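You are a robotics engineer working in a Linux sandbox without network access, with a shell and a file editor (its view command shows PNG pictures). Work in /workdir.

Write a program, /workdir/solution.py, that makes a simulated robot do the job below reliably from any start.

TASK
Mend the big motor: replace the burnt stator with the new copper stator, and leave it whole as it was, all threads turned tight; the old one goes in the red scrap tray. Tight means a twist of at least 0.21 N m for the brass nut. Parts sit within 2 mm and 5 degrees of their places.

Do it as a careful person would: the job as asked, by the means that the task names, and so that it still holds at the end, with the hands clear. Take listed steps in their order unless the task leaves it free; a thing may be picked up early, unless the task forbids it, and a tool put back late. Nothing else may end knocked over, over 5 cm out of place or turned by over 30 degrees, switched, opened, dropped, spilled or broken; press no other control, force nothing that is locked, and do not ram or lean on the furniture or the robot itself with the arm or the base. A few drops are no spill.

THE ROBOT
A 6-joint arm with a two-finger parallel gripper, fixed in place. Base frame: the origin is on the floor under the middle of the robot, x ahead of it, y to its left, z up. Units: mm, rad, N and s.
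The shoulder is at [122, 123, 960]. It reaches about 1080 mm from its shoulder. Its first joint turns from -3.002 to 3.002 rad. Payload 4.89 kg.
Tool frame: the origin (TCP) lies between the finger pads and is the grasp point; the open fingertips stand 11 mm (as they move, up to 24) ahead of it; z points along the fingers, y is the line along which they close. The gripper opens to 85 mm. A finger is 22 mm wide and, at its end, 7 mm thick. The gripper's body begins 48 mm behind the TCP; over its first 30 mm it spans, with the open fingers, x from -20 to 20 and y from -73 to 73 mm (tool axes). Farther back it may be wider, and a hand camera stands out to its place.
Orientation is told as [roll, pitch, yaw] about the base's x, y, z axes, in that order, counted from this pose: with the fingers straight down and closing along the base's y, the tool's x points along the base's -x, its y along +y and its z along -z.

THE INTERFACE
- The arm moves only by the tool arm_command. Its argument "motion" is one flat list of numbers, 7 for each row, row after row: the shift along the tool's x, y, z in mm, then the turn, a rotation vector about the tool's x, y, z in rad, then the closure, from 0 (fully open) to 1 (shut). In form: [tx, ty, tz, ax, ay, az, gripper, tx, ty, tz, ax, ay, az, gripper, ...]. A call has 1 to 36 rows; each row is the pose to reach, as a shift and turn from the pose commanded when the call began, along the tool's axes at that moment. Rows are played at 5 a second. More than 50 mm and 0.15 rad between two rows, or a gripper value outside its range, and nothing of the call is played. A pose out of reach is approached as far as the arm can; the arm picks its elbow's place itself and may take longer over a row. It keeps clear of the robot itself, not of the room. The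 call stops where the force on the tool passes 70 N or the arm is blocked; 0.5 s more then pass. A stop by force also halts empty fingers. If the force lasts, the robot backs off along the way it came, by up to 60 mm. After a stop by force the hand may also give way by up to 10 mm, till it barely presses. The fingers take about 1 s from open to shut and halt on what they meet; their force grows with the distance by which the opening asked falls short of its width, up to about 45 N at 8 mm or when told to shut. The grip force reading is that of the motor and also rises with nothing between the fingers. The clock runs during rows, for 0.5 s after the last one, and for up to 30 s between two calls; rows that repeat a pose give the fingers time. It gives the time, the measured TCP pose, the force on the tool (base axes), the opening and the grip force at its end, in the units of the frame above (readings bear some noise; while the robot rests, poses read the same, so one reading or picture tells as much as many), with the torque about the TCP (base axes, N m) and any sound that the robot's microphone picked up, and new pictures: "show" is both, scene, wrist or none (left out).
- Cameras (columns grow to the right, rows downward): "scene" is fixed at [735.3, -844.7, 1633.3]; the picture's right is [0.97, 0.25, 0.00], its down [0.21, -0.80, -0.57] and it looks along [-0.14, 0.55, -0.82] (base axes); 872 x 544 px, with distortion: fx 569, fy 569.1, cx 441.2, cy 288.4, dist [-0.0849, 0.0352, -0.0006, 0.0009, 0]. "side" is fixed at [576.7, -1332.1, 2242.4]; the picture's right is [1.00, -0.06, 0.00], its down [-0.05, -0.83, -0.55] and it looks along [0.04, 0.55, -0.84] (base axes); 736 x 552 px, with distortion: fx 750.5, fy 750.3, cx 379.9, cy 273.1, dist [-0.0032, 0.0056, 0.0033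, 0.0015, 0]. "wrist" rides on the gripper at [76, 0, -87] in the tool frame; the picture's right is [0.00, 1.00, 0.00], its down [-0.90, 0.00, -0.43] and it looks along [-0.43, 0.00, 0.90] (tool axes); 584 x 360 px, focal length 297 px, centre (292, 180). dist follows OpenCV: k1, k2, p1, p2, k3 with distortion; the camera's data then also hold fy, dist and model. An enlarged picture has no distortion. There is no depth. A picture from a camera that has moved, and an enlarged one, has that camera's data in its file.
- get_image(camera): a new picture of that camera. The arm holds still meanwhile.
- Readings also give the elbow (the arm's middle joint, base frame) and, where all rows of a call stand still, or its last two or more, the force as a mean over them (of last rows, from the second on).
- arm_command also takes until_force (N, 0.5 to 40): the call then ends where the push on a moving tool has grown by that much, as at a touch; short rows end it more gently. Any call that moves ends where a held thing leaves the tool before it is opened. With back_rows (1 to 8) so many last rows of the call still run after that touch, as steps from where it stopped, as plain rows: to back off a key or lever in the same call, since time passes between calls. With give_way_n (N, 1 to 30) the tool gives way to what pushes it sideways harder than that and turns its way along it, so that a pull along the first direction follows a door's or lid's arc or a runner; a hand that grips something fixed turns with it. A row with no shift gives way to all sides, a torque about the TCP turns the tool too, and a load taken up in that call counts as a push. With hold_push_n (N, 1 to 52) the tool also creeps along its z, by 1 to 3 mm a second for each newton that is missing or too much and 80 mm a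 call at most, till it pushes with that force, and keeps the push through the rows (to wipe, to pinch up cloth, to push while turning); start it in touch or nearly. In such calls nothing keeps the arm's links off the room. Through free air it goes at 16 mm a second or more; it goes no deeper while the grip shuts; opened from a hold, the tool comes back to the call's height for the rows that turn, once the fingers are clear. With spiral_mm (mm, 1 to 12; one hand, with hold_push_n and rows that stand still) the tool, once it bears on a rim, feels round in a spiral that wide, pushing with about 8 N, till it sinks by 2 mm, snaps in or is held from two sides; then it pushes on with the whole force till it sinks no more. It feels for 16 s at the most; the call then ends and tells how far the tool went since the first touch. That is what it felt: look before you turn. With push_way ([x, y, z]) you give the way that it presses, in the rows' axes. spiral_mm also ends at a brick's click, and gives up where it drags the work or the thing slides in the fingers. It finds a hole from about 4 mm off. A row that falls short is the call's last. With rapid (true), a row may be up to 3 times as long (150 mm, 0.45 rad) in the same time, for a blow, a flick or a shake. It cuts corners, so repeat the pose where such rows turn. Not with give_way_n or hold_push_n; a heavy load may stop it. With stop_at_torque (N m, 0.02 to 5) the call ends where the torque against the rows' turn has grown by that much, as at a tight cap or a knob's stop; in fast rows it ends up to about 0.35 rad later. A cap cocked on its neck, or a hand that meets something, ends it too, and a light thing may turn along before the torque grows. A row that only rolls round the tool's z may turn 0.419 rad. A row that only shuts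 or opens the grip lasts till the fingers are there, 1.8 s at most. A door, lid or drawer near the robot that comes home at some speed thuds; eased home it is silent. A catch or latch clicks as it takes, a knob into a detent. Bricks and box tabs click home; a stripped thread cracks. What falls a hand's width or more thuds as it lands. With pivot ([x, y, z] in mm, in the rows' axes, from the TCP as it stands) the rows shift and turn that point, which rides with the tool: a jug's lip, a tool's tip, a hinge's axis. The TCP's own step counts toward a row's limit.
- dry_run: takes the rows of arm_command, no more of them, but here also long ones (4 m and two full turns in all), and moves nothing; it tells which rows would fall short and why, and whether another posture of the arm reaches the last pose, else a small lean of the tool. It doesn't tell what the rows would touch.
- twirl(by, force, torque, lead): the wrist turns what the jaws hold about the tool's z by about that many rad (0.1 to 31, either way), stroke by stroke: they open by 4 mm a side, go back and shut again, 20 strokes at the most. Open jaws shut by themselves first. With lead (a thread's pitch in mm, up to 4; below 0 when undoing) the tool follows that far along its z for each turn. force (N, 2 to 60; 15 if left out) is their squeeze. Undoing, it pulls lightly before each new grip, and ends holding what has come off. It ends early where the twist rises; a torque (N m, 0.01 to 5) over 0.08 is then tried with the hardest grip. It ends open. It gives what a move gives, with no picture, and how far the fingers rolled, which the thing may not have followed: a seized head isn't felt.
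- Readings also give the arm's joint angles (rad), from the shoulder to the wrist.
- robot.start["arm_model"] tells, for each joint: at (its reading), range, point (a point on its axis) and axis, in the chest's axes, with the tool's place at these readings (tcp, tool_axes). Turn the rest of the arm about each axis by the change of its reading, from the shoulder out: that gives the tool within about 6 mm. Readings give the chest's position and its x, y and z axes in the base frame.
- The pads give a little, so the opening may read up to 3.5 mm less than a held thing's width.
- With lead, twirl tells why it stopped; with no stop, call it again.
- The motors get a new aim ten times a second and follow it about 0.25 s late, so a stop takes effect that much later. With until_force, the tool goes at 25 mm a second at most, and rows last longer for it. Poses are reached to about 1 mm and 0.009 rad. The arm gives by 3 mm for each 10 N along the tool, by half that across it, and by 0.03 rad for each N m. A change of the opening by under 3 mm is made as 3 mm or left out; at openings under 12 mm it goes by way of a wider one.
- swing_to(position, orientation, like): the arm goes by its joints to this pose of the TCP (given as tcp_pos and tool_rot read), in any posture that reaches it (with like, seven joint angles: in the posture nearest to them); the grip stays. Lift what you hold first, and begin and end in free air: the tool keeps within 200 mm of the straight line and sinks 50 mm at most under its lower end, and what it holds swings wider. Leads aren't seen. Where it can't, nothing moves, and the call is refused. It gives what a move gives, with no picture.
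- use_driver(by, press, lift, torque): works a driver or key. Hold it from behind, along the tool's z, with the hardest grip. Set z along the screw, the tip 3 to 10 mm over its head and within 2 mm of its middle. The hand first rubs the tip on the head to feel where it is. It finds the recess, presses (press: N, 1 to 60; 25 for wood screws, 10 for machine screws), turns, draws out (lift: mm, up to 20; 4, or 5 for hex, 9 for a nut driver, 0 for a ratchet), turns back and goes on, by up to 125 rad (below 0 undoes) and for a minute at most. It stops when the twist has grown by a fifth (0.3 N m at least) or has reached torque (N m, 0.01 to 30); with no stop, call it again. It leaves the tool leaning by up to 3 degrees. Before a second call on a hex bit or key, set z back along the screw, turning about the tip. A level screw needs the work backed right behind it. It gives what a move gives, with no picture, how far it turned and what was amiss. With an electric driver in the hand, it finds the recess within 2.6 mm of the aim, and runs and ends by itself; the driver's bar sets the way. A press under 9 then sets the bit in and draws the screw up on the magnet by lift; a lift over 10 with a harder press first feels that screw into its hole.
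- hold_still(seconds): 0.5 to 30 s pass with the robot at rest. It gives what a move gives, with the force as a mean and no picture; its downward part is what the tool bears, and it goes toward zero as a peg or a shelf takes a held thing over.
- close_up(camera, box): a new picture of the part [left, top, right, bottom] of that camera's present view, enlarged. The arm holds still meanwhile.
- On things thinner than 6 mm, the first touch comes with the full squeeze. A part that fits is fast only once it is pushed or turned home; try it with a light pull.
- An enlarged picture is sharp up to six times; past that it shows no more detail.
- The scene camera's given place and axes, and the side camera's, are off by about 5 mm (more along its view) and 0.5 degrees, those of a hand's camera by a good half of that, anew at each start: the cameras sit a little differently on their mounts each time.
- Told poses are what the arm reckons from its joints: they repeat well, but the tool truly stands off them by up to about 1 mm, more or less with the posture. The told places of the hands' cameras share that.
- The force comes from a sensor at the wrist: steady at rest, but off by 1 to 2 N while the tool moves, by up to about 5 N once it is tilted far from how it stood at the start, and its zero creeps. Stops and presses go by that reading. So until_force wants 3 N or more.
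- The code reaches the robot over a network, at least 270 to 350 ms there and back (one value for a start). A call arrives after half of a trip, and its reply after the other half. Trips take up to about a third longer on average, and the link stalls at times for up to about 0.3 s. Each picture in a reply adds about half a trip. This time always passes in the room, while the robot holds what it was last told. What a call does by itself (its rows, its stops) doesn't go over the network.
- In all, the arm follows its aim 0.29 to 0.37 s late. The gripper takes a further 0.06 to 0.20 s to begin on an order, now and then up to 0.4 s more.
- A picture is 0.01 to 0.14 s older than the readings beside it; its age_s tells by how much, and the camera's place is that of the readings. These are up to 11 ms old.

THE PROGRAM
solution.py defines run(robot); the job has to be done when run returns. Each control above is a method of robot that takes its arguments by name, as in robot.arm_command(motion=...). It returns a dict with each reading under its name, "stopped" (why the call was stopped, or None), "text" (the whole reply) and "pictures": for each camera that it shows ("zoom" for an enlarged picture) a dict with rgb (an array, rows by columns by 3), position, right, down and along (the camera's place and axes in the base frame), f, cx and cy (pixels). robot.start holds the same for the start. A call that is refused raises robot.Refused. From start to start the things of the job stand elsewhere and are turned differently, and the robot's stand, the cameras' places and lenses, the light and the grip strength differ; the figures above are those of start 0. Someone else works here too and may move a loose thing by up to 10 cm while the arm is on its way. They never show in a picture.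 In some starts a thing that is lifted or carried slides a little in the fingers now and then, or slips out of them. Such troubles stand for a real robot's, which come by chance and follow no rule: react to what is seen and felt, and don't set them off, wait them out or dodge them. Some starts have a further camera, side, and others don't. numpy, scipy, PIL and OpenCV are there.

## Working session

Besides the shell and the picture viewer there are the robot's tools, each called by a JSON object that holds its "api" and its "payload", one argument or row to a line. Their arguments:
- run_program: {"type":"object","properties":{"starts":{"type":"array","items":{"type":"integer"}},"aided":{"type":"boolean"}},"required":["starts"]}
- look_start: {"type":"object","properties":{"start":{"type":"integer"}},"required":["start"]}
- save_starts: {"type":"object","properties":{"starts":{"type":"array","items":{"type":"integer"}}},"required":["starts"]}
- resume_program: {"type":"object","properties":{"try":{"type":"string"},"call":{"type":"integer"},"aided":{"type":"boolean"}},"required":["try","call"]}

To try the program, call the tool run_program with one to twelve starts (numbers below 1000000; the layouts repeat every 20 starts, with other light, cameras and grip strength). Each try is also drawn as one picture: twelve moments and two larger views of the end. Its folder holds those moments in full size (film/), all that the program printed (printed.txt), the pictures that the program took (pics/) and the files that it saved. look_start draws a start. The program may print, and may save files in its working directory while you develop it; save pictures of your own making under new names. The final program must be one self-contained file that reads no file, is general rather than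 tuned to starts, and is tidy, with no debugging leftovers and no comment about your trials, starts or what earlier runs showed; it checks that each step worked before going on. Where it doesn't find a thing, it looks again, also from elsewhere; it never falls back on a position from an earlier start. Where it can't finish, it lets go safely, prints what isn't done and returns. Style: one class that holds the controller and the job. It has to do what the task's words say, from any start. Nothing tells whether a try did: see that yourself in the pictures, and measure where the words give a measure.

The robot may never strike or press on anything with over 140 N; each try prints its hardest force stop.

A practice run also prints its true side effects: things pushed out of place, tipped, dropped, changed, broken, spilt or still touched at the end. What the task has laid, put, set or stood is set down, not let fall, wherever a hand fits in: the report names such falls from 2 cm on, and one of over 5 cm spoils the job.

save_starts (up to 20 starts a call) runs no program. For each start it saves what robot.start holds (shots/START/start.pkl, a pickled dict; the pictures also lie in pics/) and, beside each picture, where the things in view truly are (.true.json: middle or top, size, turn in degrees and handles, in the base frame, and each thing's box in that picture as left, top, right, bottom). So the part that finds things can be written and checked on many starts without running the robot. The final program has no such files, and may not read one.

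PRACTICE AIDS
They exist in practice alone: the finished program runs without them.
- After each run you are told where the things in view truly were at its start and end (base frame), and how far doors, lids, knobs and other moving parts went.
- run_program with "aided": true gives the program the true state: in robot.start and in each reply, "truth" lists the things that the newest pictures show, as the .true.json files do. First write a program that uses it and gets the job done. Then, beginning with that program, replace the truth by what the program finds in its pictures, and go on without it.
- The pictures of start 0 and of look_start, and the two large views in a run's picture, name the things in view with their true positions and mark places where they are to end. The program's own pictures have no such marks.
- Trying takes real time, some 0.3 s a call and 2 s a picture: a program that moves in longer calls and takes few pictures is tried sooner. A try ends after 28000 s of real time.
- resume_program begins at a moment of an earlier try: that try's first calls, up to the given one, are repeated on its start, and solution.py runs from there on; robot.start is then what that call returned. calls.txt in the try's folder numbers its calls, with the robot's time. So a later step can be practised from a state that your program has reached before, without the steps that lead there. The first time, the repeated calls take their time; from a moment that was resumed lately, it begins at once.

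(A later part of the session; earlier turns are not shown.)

{"api": "run_program", "payload": {
  "starts": [400,401,402,403,404,405,406,407,408,409]
}}

```text
start 400: the program ran to its end; ended at 567 s after 285 calls; force stops 0; side effects: none; picture: runs/032_start400/film.png
truly, at the start (base frame, mm): copper stator middle [716.0, -549.0, 751.0], turned -61.0 degrees; large motor bell middle [679.0, -438.0, 795.0], turned -45.0 degrees; brass nut middle [679.0, -438.0, 818.0], turned -45.0 degrees; burnt stator middle [679.0, -438.0, 790.0], turned -45.0 degrees; red scrap tray top [566.0, -311.0, 744.0], turned -45.0 degrees; red scrap tray middle [566.0, -311.0, 752.0], turned -45.0 degrees; door lever middle [609.0, 130.0, 1021.0], turned to -0.0 degrees (shut 0.0, open 40.0)
truly, at the end (base frame, mm): copper stator middle [679.0, -439.0, 790.0], turned -74.0 degrees; large motor bell middle [679.0, -438.0, 795.0], turned -44.0 degrees; brass nut middle [679.0, -438.0, 818.0], turned -47.0 degrees; burnt stator middle [567.0, -310.0, 755.0], turned -45.0 degrees; red scrap tray top [566.0, -311.0, 744.0], turned -45.0 degrees; red banana plug middle [886.0, -681.0, 746.0], turned -45.0 degrees; red scrap tray middle [566.0, -311.0, 752.0], turned -45.0 degrees; red test lead middle [852.0, -760.0, 743.0]; leaflet middle [850.0, -291.0, 873.0], turned -45.0 degrees; red banana plug middle [930.0, -725.0, 746.0], turned -45.0 degrees
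truly, parts that move: door lever turns from 0 (shut) to 40 (open) degrees: -0 at the start, -0 to -0 on the way, -0 at the end
The motor has its copper stator, the nut is tight and the burnt stator is in the tray.

start 401: the program ran to its end; ended at 707 s after 376 calls; force stops 0; side effects: none; picture: runs/032_start401/film.png
truly, at the start (base frame, mm): copper stator middle [862.0, -586.0, 751.0], turned 5.0 degrees; large motor bell middle [750.0, -438.0, 795.0], turned -45.0 degrees; brass nut middle [750.0, -438.0, 818.0], turned -45.0 degrees; burnt stator middle [750.0, -438.0, 790.0], turned -45.0 degrees; red scrap tray top [636.0, -311.0, 744.0], turned -45.0 degrees; red scrap tray middle [636.0, -311.0, 752.0], turned -45.0 degrees; door lever middle [679.0, 130.0, 1021.0], turned to -0.0 degrees (shut 0.0, open 40.0); leaflet middle [925.0, -303.0, 873.0], turned -45.0 degrees
truly, at the end (base frame, mm): copper stator middle [749.0, -439.0, 790.0], turned 16.0 degrees; large motor bell middle [750.0, -438.0, 795.0], turned -45.0 degrees; brass nut middle [750.0, -438.0, 818.0], turned -51.0 degrees; burnt stator middle [637.0, -310.0, 755.0], turned -45.0 degrees; red scrap tray top [636.0, -311.0, 744.0], turned -45.0 degrees; red banana plug middle [957.0, -681.0, 746.0], turned -45.0 degrees; red scrap tray middle [636.0, -311.0, 752.0], turned -45.0 degrees; leaflet middle [925.0, -303.0, 873.0], turned -45.0 degrees; red test lead middle [922.0, -760.0, 743.0]; red banana plug middle [1001.0, -725.0, 746.0], turned -45.0 degrees; black banana plug middle [1037.0, -762.0, 746.0], turned -45.0 degrees
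truly, parts that move: door lever turns from 0 (shut) to 40 (open) degrees: -0 at the start, -0 to -0 on the way, -0 at the end
Setback: the copper stator slipped out of the fingers.
The motor has its copper stator, the nut is tight and the burnt stator is in the tray.

start 402: the program ran to its end; ended at 584 s after 286 calls; force stops 0; side effects: none; picture: runs/032_start402/film.png
truly, at the start (base frame, mm): copper stator middle [690.0, -488.0, 751.0], turned -131.0 degrees; large motor bell middle [643.0, -544.0, 795.0], turned -45.0 degrees; brass nut middle [643.0, -544.0, 818.0], turned -45.0 degrees; burnt stator middle [643.0, -544.0, 790.0], turned -45.0 degrees; red scrap tray top [530.0, -417.0, 744.0], turned -45.0 degrees; red scrap tray middle [530.0, -417.0, 752.0], turned -45.0 degrees
truly, at the end (base frame, mm): copper stator middle [644.0, -545.0, 790.0], turned -135.0 degrees; large motor bell middle [643.0, -544.0, 795.0], turned -45.0 degrees; brass nut middle [643.0, -544.0, 818.0], turned -53.0 degrees; burnt stator middle [528.0, -419.0, 755.0], turned -45.0 degrees; red scrap tray top [530.0, -417.0, 744.0], turned -45.0 degrees; red banana plug middle [851.0, -787.0, 746.0], turned -45.0 degrees; red scrap tray middle [530.0, -417.0, 752.0], turned -45.0 degrees; leaflet middle [782.0, -386.0, 873.0], turned -46.0 degrees; red test lead middle [816.0, -866.0, 743.0]; red banana plug middle [894.0, -831.0, 746.0], turned -45.0 degrees
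The motor has its copper stator, the nut is tight and the burnt stator is in the tray.

start 403: the program ran to its end; ended at 572 s after 284 calls; force stops 0; side effects: none; picture: runs/032_start403/film.png
truly, at the start (base frame, mm): copper stator middle [619.0, -471.0, 751.0], turned -126.0 degrees; large motor bell middle [643.0, -332.0, 795.0], turned -45.0 degrees; brass nut middle [643.0, -332.0, 818.0], turned -45.0 degrees; burnt stator middle [643.0, -332.0, 790.0], turned -45.0 degrees; red scrap tray top [530.0, -205.0, 744.0], turned -45.0 degrees; red scrap tray middle [530.0, -205.0, 752.0], turned -45.0 degrees
truly, at the end (base frame, mm): copper stator middle [644.0, -332.0, 790.0], turned -135.0 degrees; large motor bell middle [643.0, -332.0, 795.0], turned -45.0 degrees; brass nut middle [643.0, -332.0, 818.0], turned -52.0 degrees; burnt stator middle [529.0, -205.0, 755.0], turned -45.0 degrees; red scrap tray top [530.0, -205.0, 744.0], turned -45.0 degrees; leaflet middle [758.0, -185.0, 873.0], turned -46.0 degrees; red banana plug middle [851.0, -575.0, 746.0], turned -45.0 degrees; red scrap tray middle [530.0, -205.0, 752.0], turned -45.0 degrees; red test lead middle [816.0, -654.0, 743.0]; red banana plug middle [894.0, -619.0, 746.0], turned -45.0 degrees
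The motor has its copper stator, the nut is tight and the burnt stator is in the tray.

start 404: the program ran to its end; ended at 608 s after 310 calls; force stops 0; side effects: none; picture: runs/032_start404/film.png
truly, at the start (base frame, mm): copper stator middle [494.0, -495.0, 751.0], turned 38.0 degrees; large motor bell middle [608.0, -368.0, 795.0], turned -45.0 degrees; brass nut middle [608.0, -368.0, 818.0], turned -45.0 degrees; burnt stator middle [608.0, -368.0, 790.0], turned -45.0 degrees; red scrap tray top [495.0, -240.0, 744.0], turned -45.0 degrees; door lever middle [538.0, 200.0, 1021.0], turned to -0.0 degrees (shut 0.0, open 40.0); leaflet middle [762.0, -222.0, 873.0], turned -40.0 degrees; red scrap tray middle [495.0, -240.0, 752.0], turned -45.0 degrees; door middle [334.0, 404.0, 999.0], turned to 0.0 degrees (shut 0.0, open 100.0)
truly, at the end (base frame, mm): copper stator middle [608.0, -368.0, 790.0], turned 45.0 degrees; large motor bell middle [608.0, -368.0, 795.0], turned -46.0 degrees; brass nut middle [608.0, -368.0, 818.0], turned -50.0 degrees; burnt stator middle [494.0, -240.0, 755.0], turned -46.0 degrees; red scrap tray top [495.0, -240.0, 744.0], turned -45.0 degrees; red banana plug middle [815.0, -610.0, 746.0], turned -45.0 degrees; red scrap tray middle [495.0, -240.0, 752.0], turned -45.0 degrees; leaflet middle [762.0, -222.0, 873.0], turned -40.0 degrees; red test lead middle [781.0, -689.0, 743.0]; red banana plug middle [859.0, -654.0, 746.0], turned -45.0 degrees
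truly, parts that move: door lever turns from 0 (shut) to 40 (open) degrees: -0 at the start, -0 to -0 on the way, -0 at the end; door turns from 0 (shut) to 100 (open) degrees: 0 at the start, 0 to 0 on the way, 0 at the end
Setback: the copper stator slipped out of the fingers.
The motor has its copper stator, the nut is tight and the burnt stator is in the tray.

start 405: the program ran to its end; ended at 592 s after 283 calls; force stops 0; side effects: none; picture: runs/032_start405/film.png
truly, at the start (base frame, mm): copper stator middle [613.0, -427.0, 751.0], turned -105.0 degrees; large motor bell middle [679.0, -297.0, 795.0], turned -45.0 degrees; brass nut middle [679.0, -297.0, 818.0], turned -45.0 degrees; burnt stator middle [679.0, -297.0, 790.0], turned -45.0 degrees; red scrap tray top [566.0, -170.0, 744.0], turned -45.0 degrees
truly, at the end (base frame, mm): copper stator middle [679.0, -297.0, 790.0], turned -104.0 degrees; large motor bell middle [679.0, -297.0, 795.0], turned -48.0 degrees; brass nut middle [679.0, -297.0, 818.0], turned -55.0 degrees; burnt stator middle [567.0, -169.0, 755.0], turned -45.0 degrees; red scrap tray top [566.0, -170.0, 744.0], turned -45.0 degrees; red banana plug middle [886.0, -540.0, 746.0], turned -45.0 degrees; red scrap tray middle [566.0, -170.0, 752.0], turned -45.0 degrees; leaflet middle [829.0, -148.0, 873.0], turned -49.0 degrees; red test lead middle [852.0, -618.0, 743.0]; red banana plug middle [930.0, -583.0, 746.0], turned -45.0 degrees
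The motor has its copper stator, the nut is tight and the burnt stator is in the tray.

start 406: the program ran to its end; ended at 671 s after 362 calls; force stops 0; side effects: none; picture: runs/032_start406/film.png
truly, at the start (base frame, mm): copper stator middle [862.0, -578.0, 751.0], turned 92.0 degrees; large motor bell middle [750.0, -438.0, 795.0], turned -45.0 degrees; brass nut middle [750.0, -438.0, 818.0], turned -45.0 degrees; burnt stator middle [750.0, -438.0, 790.0], turned -45.0 degrees; red scrap tray top [636.0, -311.0, 744.0], turned -45.0 degrees
truly, at the end (base frame, mm): copper stator middle [750.0, -438.0, 790.0], turned 135.0 degrees; large motor bell middle [750.0, -438.0, 795.0], turned -43.0 degrees; brass nut middle [750.0, -438.0, 818.0], turned -49.0 degrees; burnt stator middle [635.0, -312.0, 755.0], turned -51.0 degrees; red scrap tray top [636.0, -311.0, 744.0], turned -45.0 degrees; red banana plug middle [957.0, -681.0, 746.0], turned -45.0 degrees; red scrap tray middle [636.0, -311.0, 752.0], turned -45.0 degrees; red test lead middle [922.0, -760.0, 743.0]; leaflet middle [914.0, -289.0, 873.0], turned -44.0 degrees; red banana plug middle [1001.0, -725.0, 746.0], turned -45.0 degrees
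Setback: the bell slipped out of the fingers.
The motor has its copper stator, the nut is tight and the burnt stator is in the tray.

start 407: the program ran to its end; ended at 643 s after 312 calls; force stops 0; side effects: none; picture: runs/032_start407/film.png
truly, at the start (base frame, mm): copper stator middle [861.0, -460.0, 751.0], turned -112.0 degrees; large motor bell middle [750.0, -368.0, 795.0], turned -45.0 degrees; brass nut middle [750.0, -368.0, 818.0], turned -45.0 degrees; red scrap tray top [636.0, -240.0, 744.0], turned -45.0 degrees
truly, at the end (base frame, mm): copper stator middle [750.0, -368.0, 790.0], turned -105.0 degrees; large motor bell middle [750.0, -368.0, 795.0], turned -43.0 degrees; brass nut middle [750.0, -368.0, 818.0], turned -56.0 degrees; burnt stator middle [635.0, -240.0, 755.0], turned -45.0 degrees; red scrap tray top [636.0, -240.0, 744.0], turned -45.0 degrees; leaflet middle [895.0, -235.0, 873.0], turned -41.0 degrees; red banana plug middle [957.0, -610.0, 746.0], turned -45.0 degrees; red scrap tray middle [636.0, -240.0, 752.0], turned -45.0 degrees; red test lead middle [922.0, -689.0, 743.0]; red banana plug middle [1001.0, -654.0, 746.0], turned -45.0 degrees
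The motor has its copper stator, the nut is tight and the burnt stator is in the tray.

start 408: the program ran to its end; ended at 568 s after 285 calls; force stops 0; side effects: none; picture: runs/032_start408/film.png
truly, at the start (base frame, mm): copper stator middle [721.0, -547.0, 751.0], turned 60.0 degrees; large motor bell middle [643.0, -474.0, 795.0], turned -45.0 degrees; brass nut middle [643.0, -474.0, 818.0], turned -45.0 degrees; burnt stator middle [643.0, -474.0, 790.0], turned -45.0 degrees; red scrap tray top [530.0, -346.0, 744.0], turned -45.0 degrees; red scrap tray middle [530.0, -346.0, 752.0], turned -45.0 degrees; door lever middle [573.0, 94.0, 1021.0], turned to -0.0 degrees (shut 0.0, open 40.0); leaflet middle [814.0, -339.0, 873.0], turned -49.0 degrees
truly, at the end (base frame, mm): copper stator middle [644.0, -474.0, 790.0], turned 45.0 degrees; large motor bell middle [643.0, -474.0, 795.0], turned -50.0 degrees; brass nut middle [643.0, -474.0, 818.0], turned -45.0 degrees; burnt stator middle [530.0, -348.0, 755.0], turned -45.0 degrees; red scrap tray top [530.0, -347.0, 744.0], turned -45.0 degrees; red banana plug middle [851.0, -716.0, 746.0], turned -45.0 degrees; red scrap tray middle [530.0, -347.0, 752.0], turned -45.0 degrees; leaflet middle [814.0, -339.0, 873.0], turned -49.0 degrees; red test lead middle [816.0, -795.0, 743.0]; red banana plug middle [894.0, -760.0, 746.0], turned -45.0 degrees
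truly, parts that move: door lever turns from 0 (shut) to 40 (open) degrees: -0 at the start, -0 to -0 on the way, -0 at the end
The motor has its copper stator, the nut is tight and the burnt stator is in the tray.

start 409: the program ran to its end; ended at 694 s after 344 calls; force stops 0; side effects: none; picture: runs/032_start409/film.png
truly, at the start (base frame, mm): copper stator middle [672.0, -552.0, 751.0], turned 124.0 degrees; large motor bell middle [608.0, -438.0, 795.0], turned -45.0 degrees; brass nut middle [608.0, -438.0, 818.0], turned -45.0 degrees; burnt stator middle [608.0, -438.0, 790.0], turned -45.0 degrees; red scrap tray top [495.0, -311.0, 744.0], turned -45.0 degrees; red scrap tray middle [495.0, -311.0, 752.0], turned -45.0 degrees; door lever middle [538.0, 130.0, 1021.0], turned to -0.0 degrees (shut 0.0, open 40.0)
truly, at the end (base frame, mm): copper stator middle [608.0, -439.0, 790.0], turned 135.0 degrees; large motor bell middle [608.0, -438.0, 795.0], turned 11.0 degrees; brass nut middle [608.0, -438.0, 818.0], turned -47.0 degrees; burnt stator middle [492.0, -313.0, 755.0], turned -48.0 degrees; red scrap tray top [495.0, -311.0, 744.0], turned -45.0 degrees; red banana plug middle [815.0, -681.0, 746.0], turned -45.0 degrees; red scrap tray middle [495.0, -311.0, 752.0], turned -45.0 degrees; leaflet middle [804.0, -324.0, 873.0], turned -46.0 degrees; red test lead middle [781.0, -760.0, 743.0]; red banana plug middle [859.0, -725.0, 746.0], turned -45.0 degrees
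truly, parts that move: door lever turns from 0 (shut) to 40 (open) degrees: -0 at the start, -0 to -0 on the way, -0 at the end
Setback: the nut slipped out of the fingers.
The motor has its copper stator, the nut is tight and the burnt stator is in the tray.
```

{"api": "run_program", "payload": {
  "starts": [410,411,412,413,414,415,416,417,418,419]
}}

```text
start 410: the program ran to its end; ended at 590 s after 286 calls; force stops 0; side effects: none; picture: runs/033_start410/film.png
truly, at the start (base frame, mm): copper stator middle [736.0, -475.0, 751.0], turned 109.0 degrees; large motor bell middle [643.0, -403.0, 795.0], turned -45.0 degrees; brass nut middle [643.0, -403.0, 818.0], turned -45.0 degrees; burnt stator middle [643.0, -403.0, 790.0], turned -45.0 degrees; red scrap tray top [530.0, -276.0, 744.0], turned -45.0 degrees; red scrap tray middle [530.0, -276.0, 752.0], turned -45.0 degrees
truly, at the end (base frame, mm): copper stator middle [644.0, -403.0, 790.0], turned 105.0 degrees; large motor bell middle [643.0, -403.0, 795.0], turned -48.0 degrees; brass nut middle [643.0, -403.0, 818.0], turned -47.0 degrees; burnt stator middle [532.0, -275.0, 755.0], turned -45.0 degrees; red scrap tray top [530.0, -276.0, 744.0], turned -45.0 degrees; red banana plug middle [851.0, -646.0, 746.0], turned -45.0 degrees; red scrap tray middle [530.0, -276.0, 752.0], turned -45.0 degrees; leaflet middle [803.0, -262.0, 873.0], turned -44.0 degrees; red test lead middle [816.0, -724.0, 743.0]; red banana plug middle [894.0, -689.0, 746.0], turned -45.0 degrees
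The motor has its copper stator, the nut is tight and the burnt stator is in the tray.

start 411: the program ran to its end; ended at 654 s after 339 calls; force stops 0; side effects: none; picture: runs/033_start411/film.png
truly, at the start (base frame, mm): copper stator middle [663.0, -557.0, 751.0], turned 136.0 degrees; large motor bell middle [643.0, -403.0, 795.0], turned -45.0 degrees; brass nut middle [643.0, -403.0, 818.0], turned -45.0 degrees; burnt stator middle [643.0, -403.0, 790.0], turned -45.0 degrees; red scrap tray top [530.0, -276.0, 744.0], turned -45.0 degrees; red scrap tray middle [530.0, -276.0, 752.0], turned -45.0 degrees
truly, at the end (base frame, mm): copper stator middle [643.0, -403.0, 790.0], turned 106.0 degrees; large motor bell middle [643.0, -403.0, 795.0], turned -46.0 degrees; brass nut middle [643.0, -403.0, 818.0], turned -46.0 degrees; burnt stator middle [529.0, -275.0, 755.0], turned -45.0 degrees; red scrap tray top [530.0, -276.0, 744.0], turned -45.0 degrees; red banana plug middle [851.0, -646.0, 746.0], turned -45.0 degrees; red scrap tray middle [530.0, -276.0, 752.0], turned -45.0 degrees; leaflet middle [793.0, -255.0, 873.0], turned -47.0 degrees; red test lead middle [816.0, -724.0, 743.0]; red banana plug middle [894.0, -689.0, 746.0], turned -45.0 degrees
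Setback: the copper stator slipped out of the fingers.
Setback: the copper stator slipped out of the fingers.
The motor has its copper stator, the nut is tight and the burnt stator is in the tray.

start 412: the program ran to its end; ended at 628 s after 315 calls; force stops 0; side effects: none; picture: runs/033_start412/film.png
truly, at the start (base frame, mm): copper stator middle [502.0, -552.0, 751.0], turned -100.0 degrees; large motor bell middle [573.0, -403.0, 795.0], turned -45.0 degrees; brass nut middle [573.0, -403.0, 818.0], turned -45.0 degrees; burnt stator middle [573.0, -403.0, 790.0], turned -45.0 degrees; red scrap tray top [460.0, -276.0, 744.0], turned -45.0 degrees; leaflet middle [764.0, -303.0, 873.0], turned -44.0 degrees; red scrap tray middle [460.0, -276.0, 752.0], turned -45.0 degrees; door lever middle [503.0, 165.0, 1021.0], turned to -0.0 degrees (shut 0.0, open 40.0)
truly, at the end (base frame, mm): copper stator middle [573.0, -403.0, 790.0], turned -104.0 degrees; large motor bell middle [573.0, -403.0, 795.0], turned -43.0 degrees; brass nut middle [573.0, -403.0, 818.0], turned -57.0 degrees; burnt stator middle [459.0, -275.0, 755.0], turned -45.0 degrees; red scrap tray top [460.0, -276.0, 744.0], turned -45.0 degrees; leaflet middle [764.0, -303.0, 873.0], turned -44.0 degrees; red banana plug middle [780.0, -646.0, 746.0], turned -45.0 degrees; red scrap tray middle [460.0, -276.0, 752.0], turned -45.0 degrees; red test lead middle [745.0, -724.0, 743.0]; red banana plug middle [824.0, -689.0, 746.0], turned -45.0 degrees
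truly, parts that move: door lever turns from 0 (shut) to 40 (open) degrees: -0 at the start, -0 to -0 on the way, -0 at the end
Setback: the nut slipped out of the fingers.
The motor has its copper stator, the nut is tight and the burnt stator is in the tray.

start 413: the program ran to its end; ended at 614 s after 315 calls; force stops 0; side effects: none; picture: runs/033_start413/film.png
truly, at the start (base frame, mm): copper stator middle [849.0, -565.0, 751.0], turned -2.0 degrees; large motor bell middle [750.0, -438.0, 795.0], turned -45.0 degrees; brass nut middle [750.0, -438.0, 818.0], turned -45.0 degrees; burnt stator middle [750.0, -438.0, 790.0], turned -45.0 degrees; red scrap tray top [636.0, -311.0, 744.0], turned -45.0 degrees; door lever middle [679.0, 130.0, 1021.0], turned to -0.0 degrees (shut 0.0, open 40.0); red scrap tray middle [636.0, -311.0, 752.0], turned -45.0 degrees
truly, at the end (base frame, mm): copper stator middle [750.0, -438.0, 790.0], turned 16.0 degrees; large motor bell middle [750.0, -438.0, 795.0], turned -41.0 degrees; brass nut middle [750.0, -438.0, 818.0], turned -54.0 degrees; burnt stator middle [634.0, -313.0, 755.0], turned -45.0 degrees; red scrap tray top [636.0, -311.0, 744.0], turned -45.0 degrees; red banana plug middle [957.0, -681.0, 746.0], turned -45.0 degrees; red scrap tray middle [636.0, -311.0, 752.0], turned -45.0 degrees; red test lead middle [922.0, -760.0, 743.0]; leaflet middle [899.0, -276.0, 873.0], turned -44.0 degrees; red banana plug middle [1001.0, -725.0, 746.0], turned -45.0 degrees
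truly, parts that move: door lever turns from 0 (shut) to 40 (open) degrees: -0 at the start, -0 to -0 on the way, -0 at the end
The motor has its copper stator, the nut is tight and the burnt stator is in the tray.

start 414: the program ran to its end; ended at 580 s after 285 calls; force stops 0; side effects: none; picture: runs/033_start414/film.png
truly, at the start (base frame, mm): copper stator middle [626.0, -590.0, 751.0], turned 29.0 degrees; large motor bell middle [679.0, -438.0, 795.0], turned -45.0 degrees; brass nut middle [679.0, -438.0, 818.0], turned -45.0 degrees; burnt stator middle [679.0, -438.0, 790.0], turned -45.0 degrees; red scrap tray top [566.0, -311.0, 744.0], turned -45.0 degrees; door lever middle [609.0, 130.0, 1021.0], turned to -0.0 degrees (shut 0.0, open 40.0); red scrap tray middle [566.0, -311.0, 752.0], turned -45.0 degrees; leaflet middle [830.0, -291.0, 873.0], turned -49.0 degrees
truly, at the end (base frame, mm): copper stator middle [679.0, -439.0, 790.0], turned 15.0 degrees; large motor bell middle [679.0, -438.0, 795.0], turned -50.0 degrees; brass nut middle [679.0, -438.0, 818.0], turned -49.0 degrees; burnt stator middle [567.0, -311.0, 755.0], turned -45.0 degrees; red scrap tray top [566.0, -311.0, 744.0], turned -45.0 degrees; red banana plug middle [886.0, -681.0, 746.0], turned -45.0 degrees; red scrap tray middle [566.0, -311.0, 752.0], turned -45.0 degrees; leaflet middle [830.0, -291.0, 873.0], turned -49.0 degrees; red test lead middle [852.0, -760.0, 743.0]; red banana plug middle [930.0, -725.0, 746.0], turned -45.0 degrees
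truly, parts that move: door lever turns from 0 (shut) to 40 (open) degrees: -0 at the start, -0 to -0 on the way, -0 at the end
The motor has its copper stator, the nut is tight and the burnt stator is in the tray.

start 415: the program ran to its end; ended at 584 s after 286 calls; force stops 0; side effects: none; picture: runs/033_start415/film.png
truly, at the start (base frame, mm): copper stator middle [728.0, -460.0, 751.0], turned 57.0 degrees; large motor bell middle [643.0, -332.0, 795.0], turned -45.0 degrees; brass nut middle [643.0, -332.0, 818.0], turned -45.0 degrees; burnt stator middle [643.0, -332.0, 790.0], turned -45.0 degrees; red scrap tray top [530.0, -205.0, 744.0], turned -45.0 degrees
truly, at the end (base frame, mm): copper stator middle [644.0, -332.0, 790.0], turned 45.0 degrees; large motor bell middle [643.0, -332.0, 795.0], turned -50.0 degrees; brass nut middle [643.0, -332.0, 818.0], turned -58.0 degrees; burnt stator middle [529.0, -206.0, 755.0], turned -45.0 degrees; red scrap tray top [530.0, -205.0, 744.0], turned -45.0 degrees; leaflet middle [819.0, -216.0, 873.0], turned -51.0 degrees; red banana plug middle [851.0, -575.0, 746.0], turned -45.0 degrees; red scrap tray middle [530.0, -205.0, 752.0], turned -45.0 degrees; red test lead middle [816.0, -654.0, 743.0]; red banana plug middle [894.0, -619.0, 746.0], turned -45.0 degrees
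The motor has its copper stator, the nut is tight and the burnt stator is in the tray.

start 416: the program ran to its end; ended at 638 s after 313 calls; force stops 0; side effects: none; picture: runs/033_start416/film.png
truly, at the start (base frame, mm): copper stator middle [664.0, -464.0, 751.0], turned 115.0 degrees; large motor bell middle [643.0, -332.0, 795.0], turned -45.0 degrees; brass nut middle [643.0, -332.0, 818.0], turned -45.0 degrees; burnt stator middle [643.0, -332.0, 790.0], turned -45.0 degrees; red scrap tray top [530.0, -205.0, 744.0], turned -45.0 degrees
truly, at the end (base frame, mm): copper stator middle [644.0, -332.0, 790.0], turned 106.0 degrees; large motor bell middle [643.0, -332.0, 795.0], turned -48.0 degrees; brass nut middle [643.0, -332.0, 818.0], turned -51.0 degrees; burnt stator middle [529.0, -204.0, 755.0], turned -45.0 degrees; red scrap tray top [530.0, -205.0, 744.0], turned -45.0 degrees; leaflet middle [811.0, -226.0, 873.0], turned -42.0 degrees; red banana plug middle [851.0, -575.0, 746.0], turned -45.0 degrees; red scrap tray middle [530.0, -205.0, 752.0], turned -45.0 degrees; red test lead middle [816.0, -654.0, 743.0]; red banana plug middle [894.0, -619.0, 746.0], turned -45.0 degrees
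The motor has its copper stator, the nut is tight and the burnt stator is in the tray.

start 417: the program ran to its end; ended at 767 s after 407 calls; force stops 0; side effects: none; picture: runs/033_start417/film.png
truly, at the start (base frame, mm): copper stator middle [481.0, -541.0, 751.0], turned 141.0 degrees; large motor bell middle [573.0, -403.0, 795.0], turned -45.0 degrees; brass nut middle [573.0, -403.0, 818.0], turned -45.0 degrees; burnt stator middle [573.0, -403.0, 790.0], turned -45.0 degrees; red scrap tray top [460.0, -276.0, 744.0], turned -45.0 degrees; red scrap tray middle [460.0, -276.0, 752.0], turned -45.0 degrees
truly, at the end (base frame, mm): copper stator middle [573.0, -403.0, 790.0], turned 165.0 degrees; large motor bell middle [573.0, -403.0, 795.0], turned -51.0 degrees; brass nut middle [573.0, -403.0, 818.0], turned 13.0 degrees; burnt stator middle [459.0, -275.0, 755.0], turned -45.0 degrees; red scrap tray top [460.0, -276.0, 744.0], turned -45.0 degrees; red banana plug middle [780.0, -646.0, 746.0], turned -45.0 degrees; leaflet middle [717.0, -255.0, 873.0], turned -47.0 degrees; red scrap tray middle [460.0, -276.0, 752.0], turned -45.0 degrees; red test lead middle [745.0, -724.0, 743.0]; red banana plug middle [824.0, -689.0, 746.0], turned -45.0 degrees
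Setback: the bell slipped out of the fingers.
Setback: the nut slipped out of the fingers.
The motor has its copper stator, the nut is tight and the burnt stator is in the tray.

start 418: the program ran to its end; ended at 581 s after 309 calls; force stops 0; side effects: none; picture: runs/033_start418/film.png
truly, at the start (base frame, mm): copper stator middle [669.0, -544.0, 751.0], turned -122.0 degrees; large motor bell middle [679.0, -438.0, 795.0], turned -45.0 degrees; brass nut middle [679.0, -438.0, 818.0], turned -45.0 degrees; burnt stator middle [679.0, -438.0, 790.0], turned -45.0 degrees; red scrap tray top [566.0, -311.0, 744.0], turned -45.0 degrees; door lever middle [609.0, 130.0, 1021.0], turned to -0.0 degrees (shut 0.0, open 40.0); door middle [404.0, 334.0, 999.0], turned to 0.0 degrees (shut 0.0, open 100.0)
truly, at the end (base frame, mm): copper stator middle [679.0, -439.0, 790.0], turned -135.0 degrees; large motor bell middle [679.0, -438.0, 795.0], turned -42.0 degrees; brass nut middle [679.0, -438.0, 818.0], turned -58.0 degrees; burnt stator middle [566.0, -310.0, 755.0], turned -45.0 degrees; red scrap tray top [566.0, -311.0, 744.0], turned -45.0 degrees; red banana plug middle [886.0, -681.0, 746.0], turned -45.0 degrees; leaflet middle [848.0, -312.0, 873.0], turned -40.0 degrees; red scrap tray middle [566.0, -311.0, 752.0], turned -45.0 degrees; red test lead middle [852.0, -760.0, 743.0]; red banana plug middle [930.0, -725.0, 746.0], turned -45.0 degrees
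truly, parts that move: door lever turns from 0 (shut) to 40 (open) degrees: -0 at the start, -0 to -0 on the way, -0 at the end; door turns from 0 (shut) to 100 (open) degrees: 0 at the start, 0 to 0 on the way, 0 at the end
Setback: the nut slipped out of the fingers.
The motor has its copper stator, the nut is tight and the burnt stator is in the tray.

start 419: the program ran to its end; ended at 616 s after 310 calls; force stops 0; side effects: none; picture: runs/033_start419/film.png
truly, at the start (base frame, mm): copper stator middle [780.0, -584.0, 751.0], turned 113.0 degrees; large motor bell middle [714.0, -403.0, 795.0], turned -45.0 degrees; brass nut middle [714.0, -403.0, 818.0], turned -45.0 degrees; burnt stator middle [714.0, -403.0, 790.0], turned -45.0 degrees; red scrap tray top [601.0, -276.0, 744.0], turned -45.0 degrees; red scrap tray middle [601.0, -276.0, 752.0], turned -45.0 degrees; leaflet middle [842.0, -258.0, 873.0], turned -48.0 degrees; door lever middle [644.0, 165.0, 1021.0], turned to -0.0 degrees (shut 0.0, open 40.0)
truly, at the end (base frame, mm): copper stator middle [714.0, -403.0, 790.0], turned 134.0 degrees; large motor bell middle [714.0, -403.0, 795.0], turned -50.0 degrees; brass nut middle [714.0, -403.0, 818.0], turned -56.0 degrees; burnt stator middle [600.0, -277.0, 755.0], turned -44.0 degrees; red scrap tray top [601.0, -276.0, 744.0], turned -45.0 degrees; leaflet middle [842.0, -258.0, 873.0], turned -48.0 degrees; red banana plug middle [921.0, -646.0, 746.0], turned -45.0 degrees; red scrap tray middle [601.0, -276.0, 752.0], turned -45.0 degrees; red test lead middle [887.0, -724.0, 743.0]; red banana plug middle [965.0, -689.0, 746.0], turned -45.0 degrees
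truly, parts that move: door lever turns from 0 (shut) to 40 (open) degrees: -0 at the start, -0 to -0 on the way, -0 at the end
The motor has its copper stator, the nut is tight and the burnt stator is in the tray.
```

```bash
cd /workdir && md5sum solution.py dev/final_v3.py && wc -l solution.py && python3 -m py_compile solution.py && echo compiled && grep -nE "truth|open\(|pickle|imwrite|np\.load|np\.save" solution.py; ls -d runs/*start4* 
```

```text
b9938931e605848a111d90448e4fcda8  solution.py
b9938931e605848a111d90448e4fcda8  dev/final_v3.py
1011 solution.py
compiled
runs/013_start4
runs/029_start4
runs/030_start4
runs/032_start400
runs/032_start401
runs/032_start402
runs/032_start403
runs/032_start404
runs/032_start405
runs/032_start406
runs/032_start407
runs/032_start408
runs/032_start409
runs/033_start410
runs/033_start411
runs/033_start412
runs/033_start413
runs/033_start414
runs/033_start415
runs/033_start416
runs/033_start417
runs/033_start418
runs/033_start419
```

View /workdir/runs/033_start417/film.png

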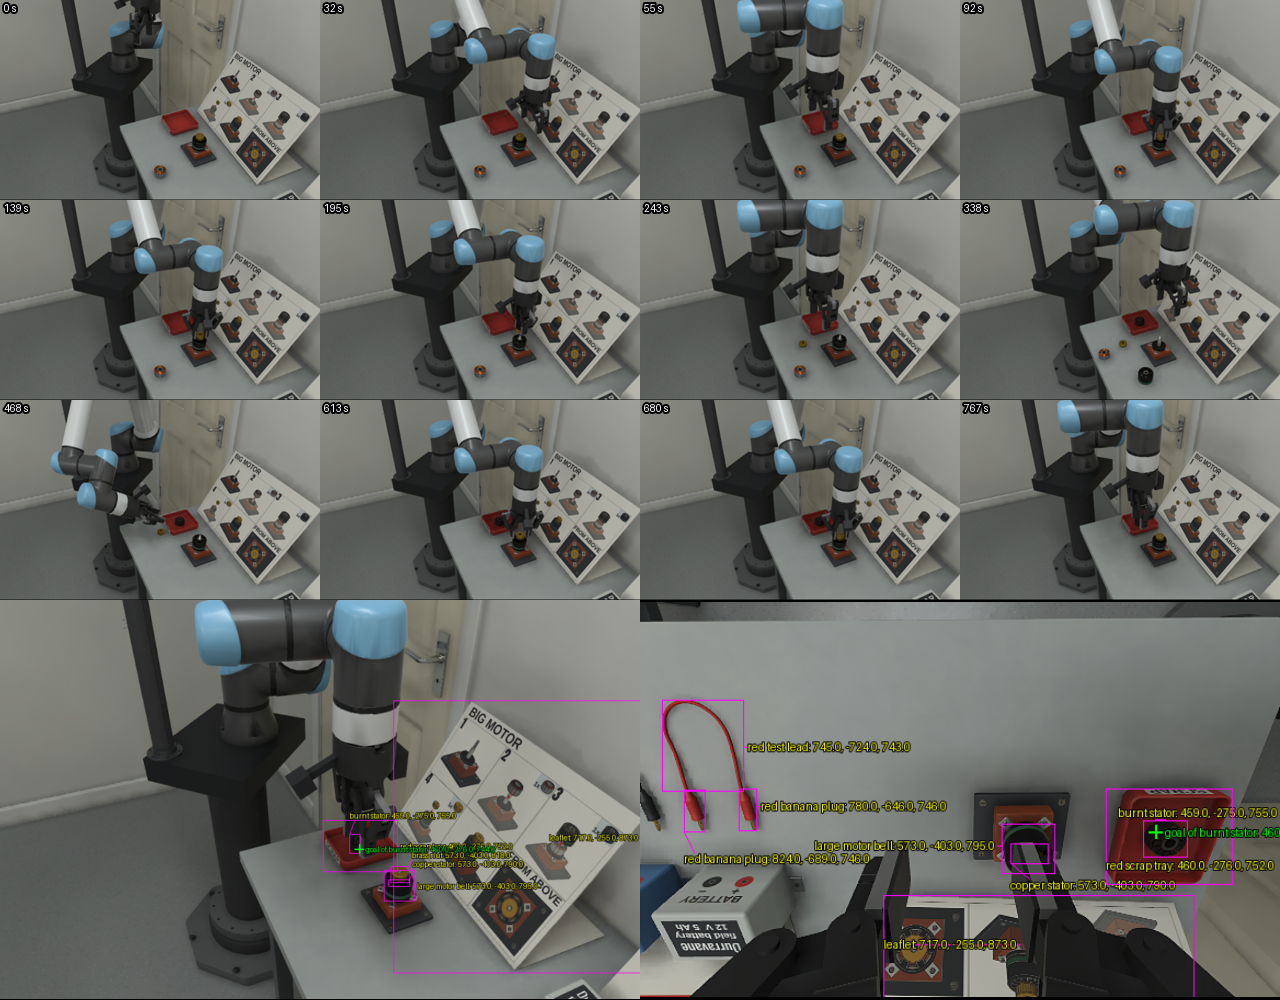

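```bash
cd /workdir && ls runs/033_start417 | head -30; ls runs/033_start417/pics | head; ls runs/033_start417/film | head -40; echo; cat runs/033_start417/printed.txt | head -60; echo; ls dev
```

```text
calls.txt
film
film.png
pics
printed.txt
solution.py
000_scene.json
000_scene.png
000_side.json
000_side.png
000_wrist.json
000_wrist.png
001_scene.json
001_scene.png
002_wrist.json
002_wrist.png
00_0s.png
01_32s.png
02_55s.png
03_92s.png
04_139s.png
05_195s.png
06_243s.png
07_338s.png
08_468s.png
09_613s.png
10_680s.png
11_767s.png

Setback: the bell slipped out of the fingers.
Setback: the nut slipped out of the fingers.
The motor has its copper stator, the nut is tight and the burnt stator is in the tray.

anom.py
base.py
build.sh
ctl.py
ctl_v1.py
ctl_v2.py
ctl_v3.py
dm.py
drop.py
ds.py
e1.py
e2.py
e3.py
e4.py
e5.py
ed.py
exp1.py
exp2.py
final_v3.py
flags.py
lg.py
lie.py
m.png
m0.png
m1.png
m2.png
m3.png
m4.png
mont.py
mounts.pkl
near.py
q1.py
q2.py
q3.py
q4.pkl
q4.py
q5.py
q6.pkl
q6.py
q7.py
res.py
seen.py
t1.py
t2.py
t3.py
t4.py
t5.py
t6.py
t7.py
top.py
top_v1.py
top_v2.py
top_v3.py
trace.py
truth1.py
u1.py
u2.py
u3.py
u4.py
vis.py
zs.py
```

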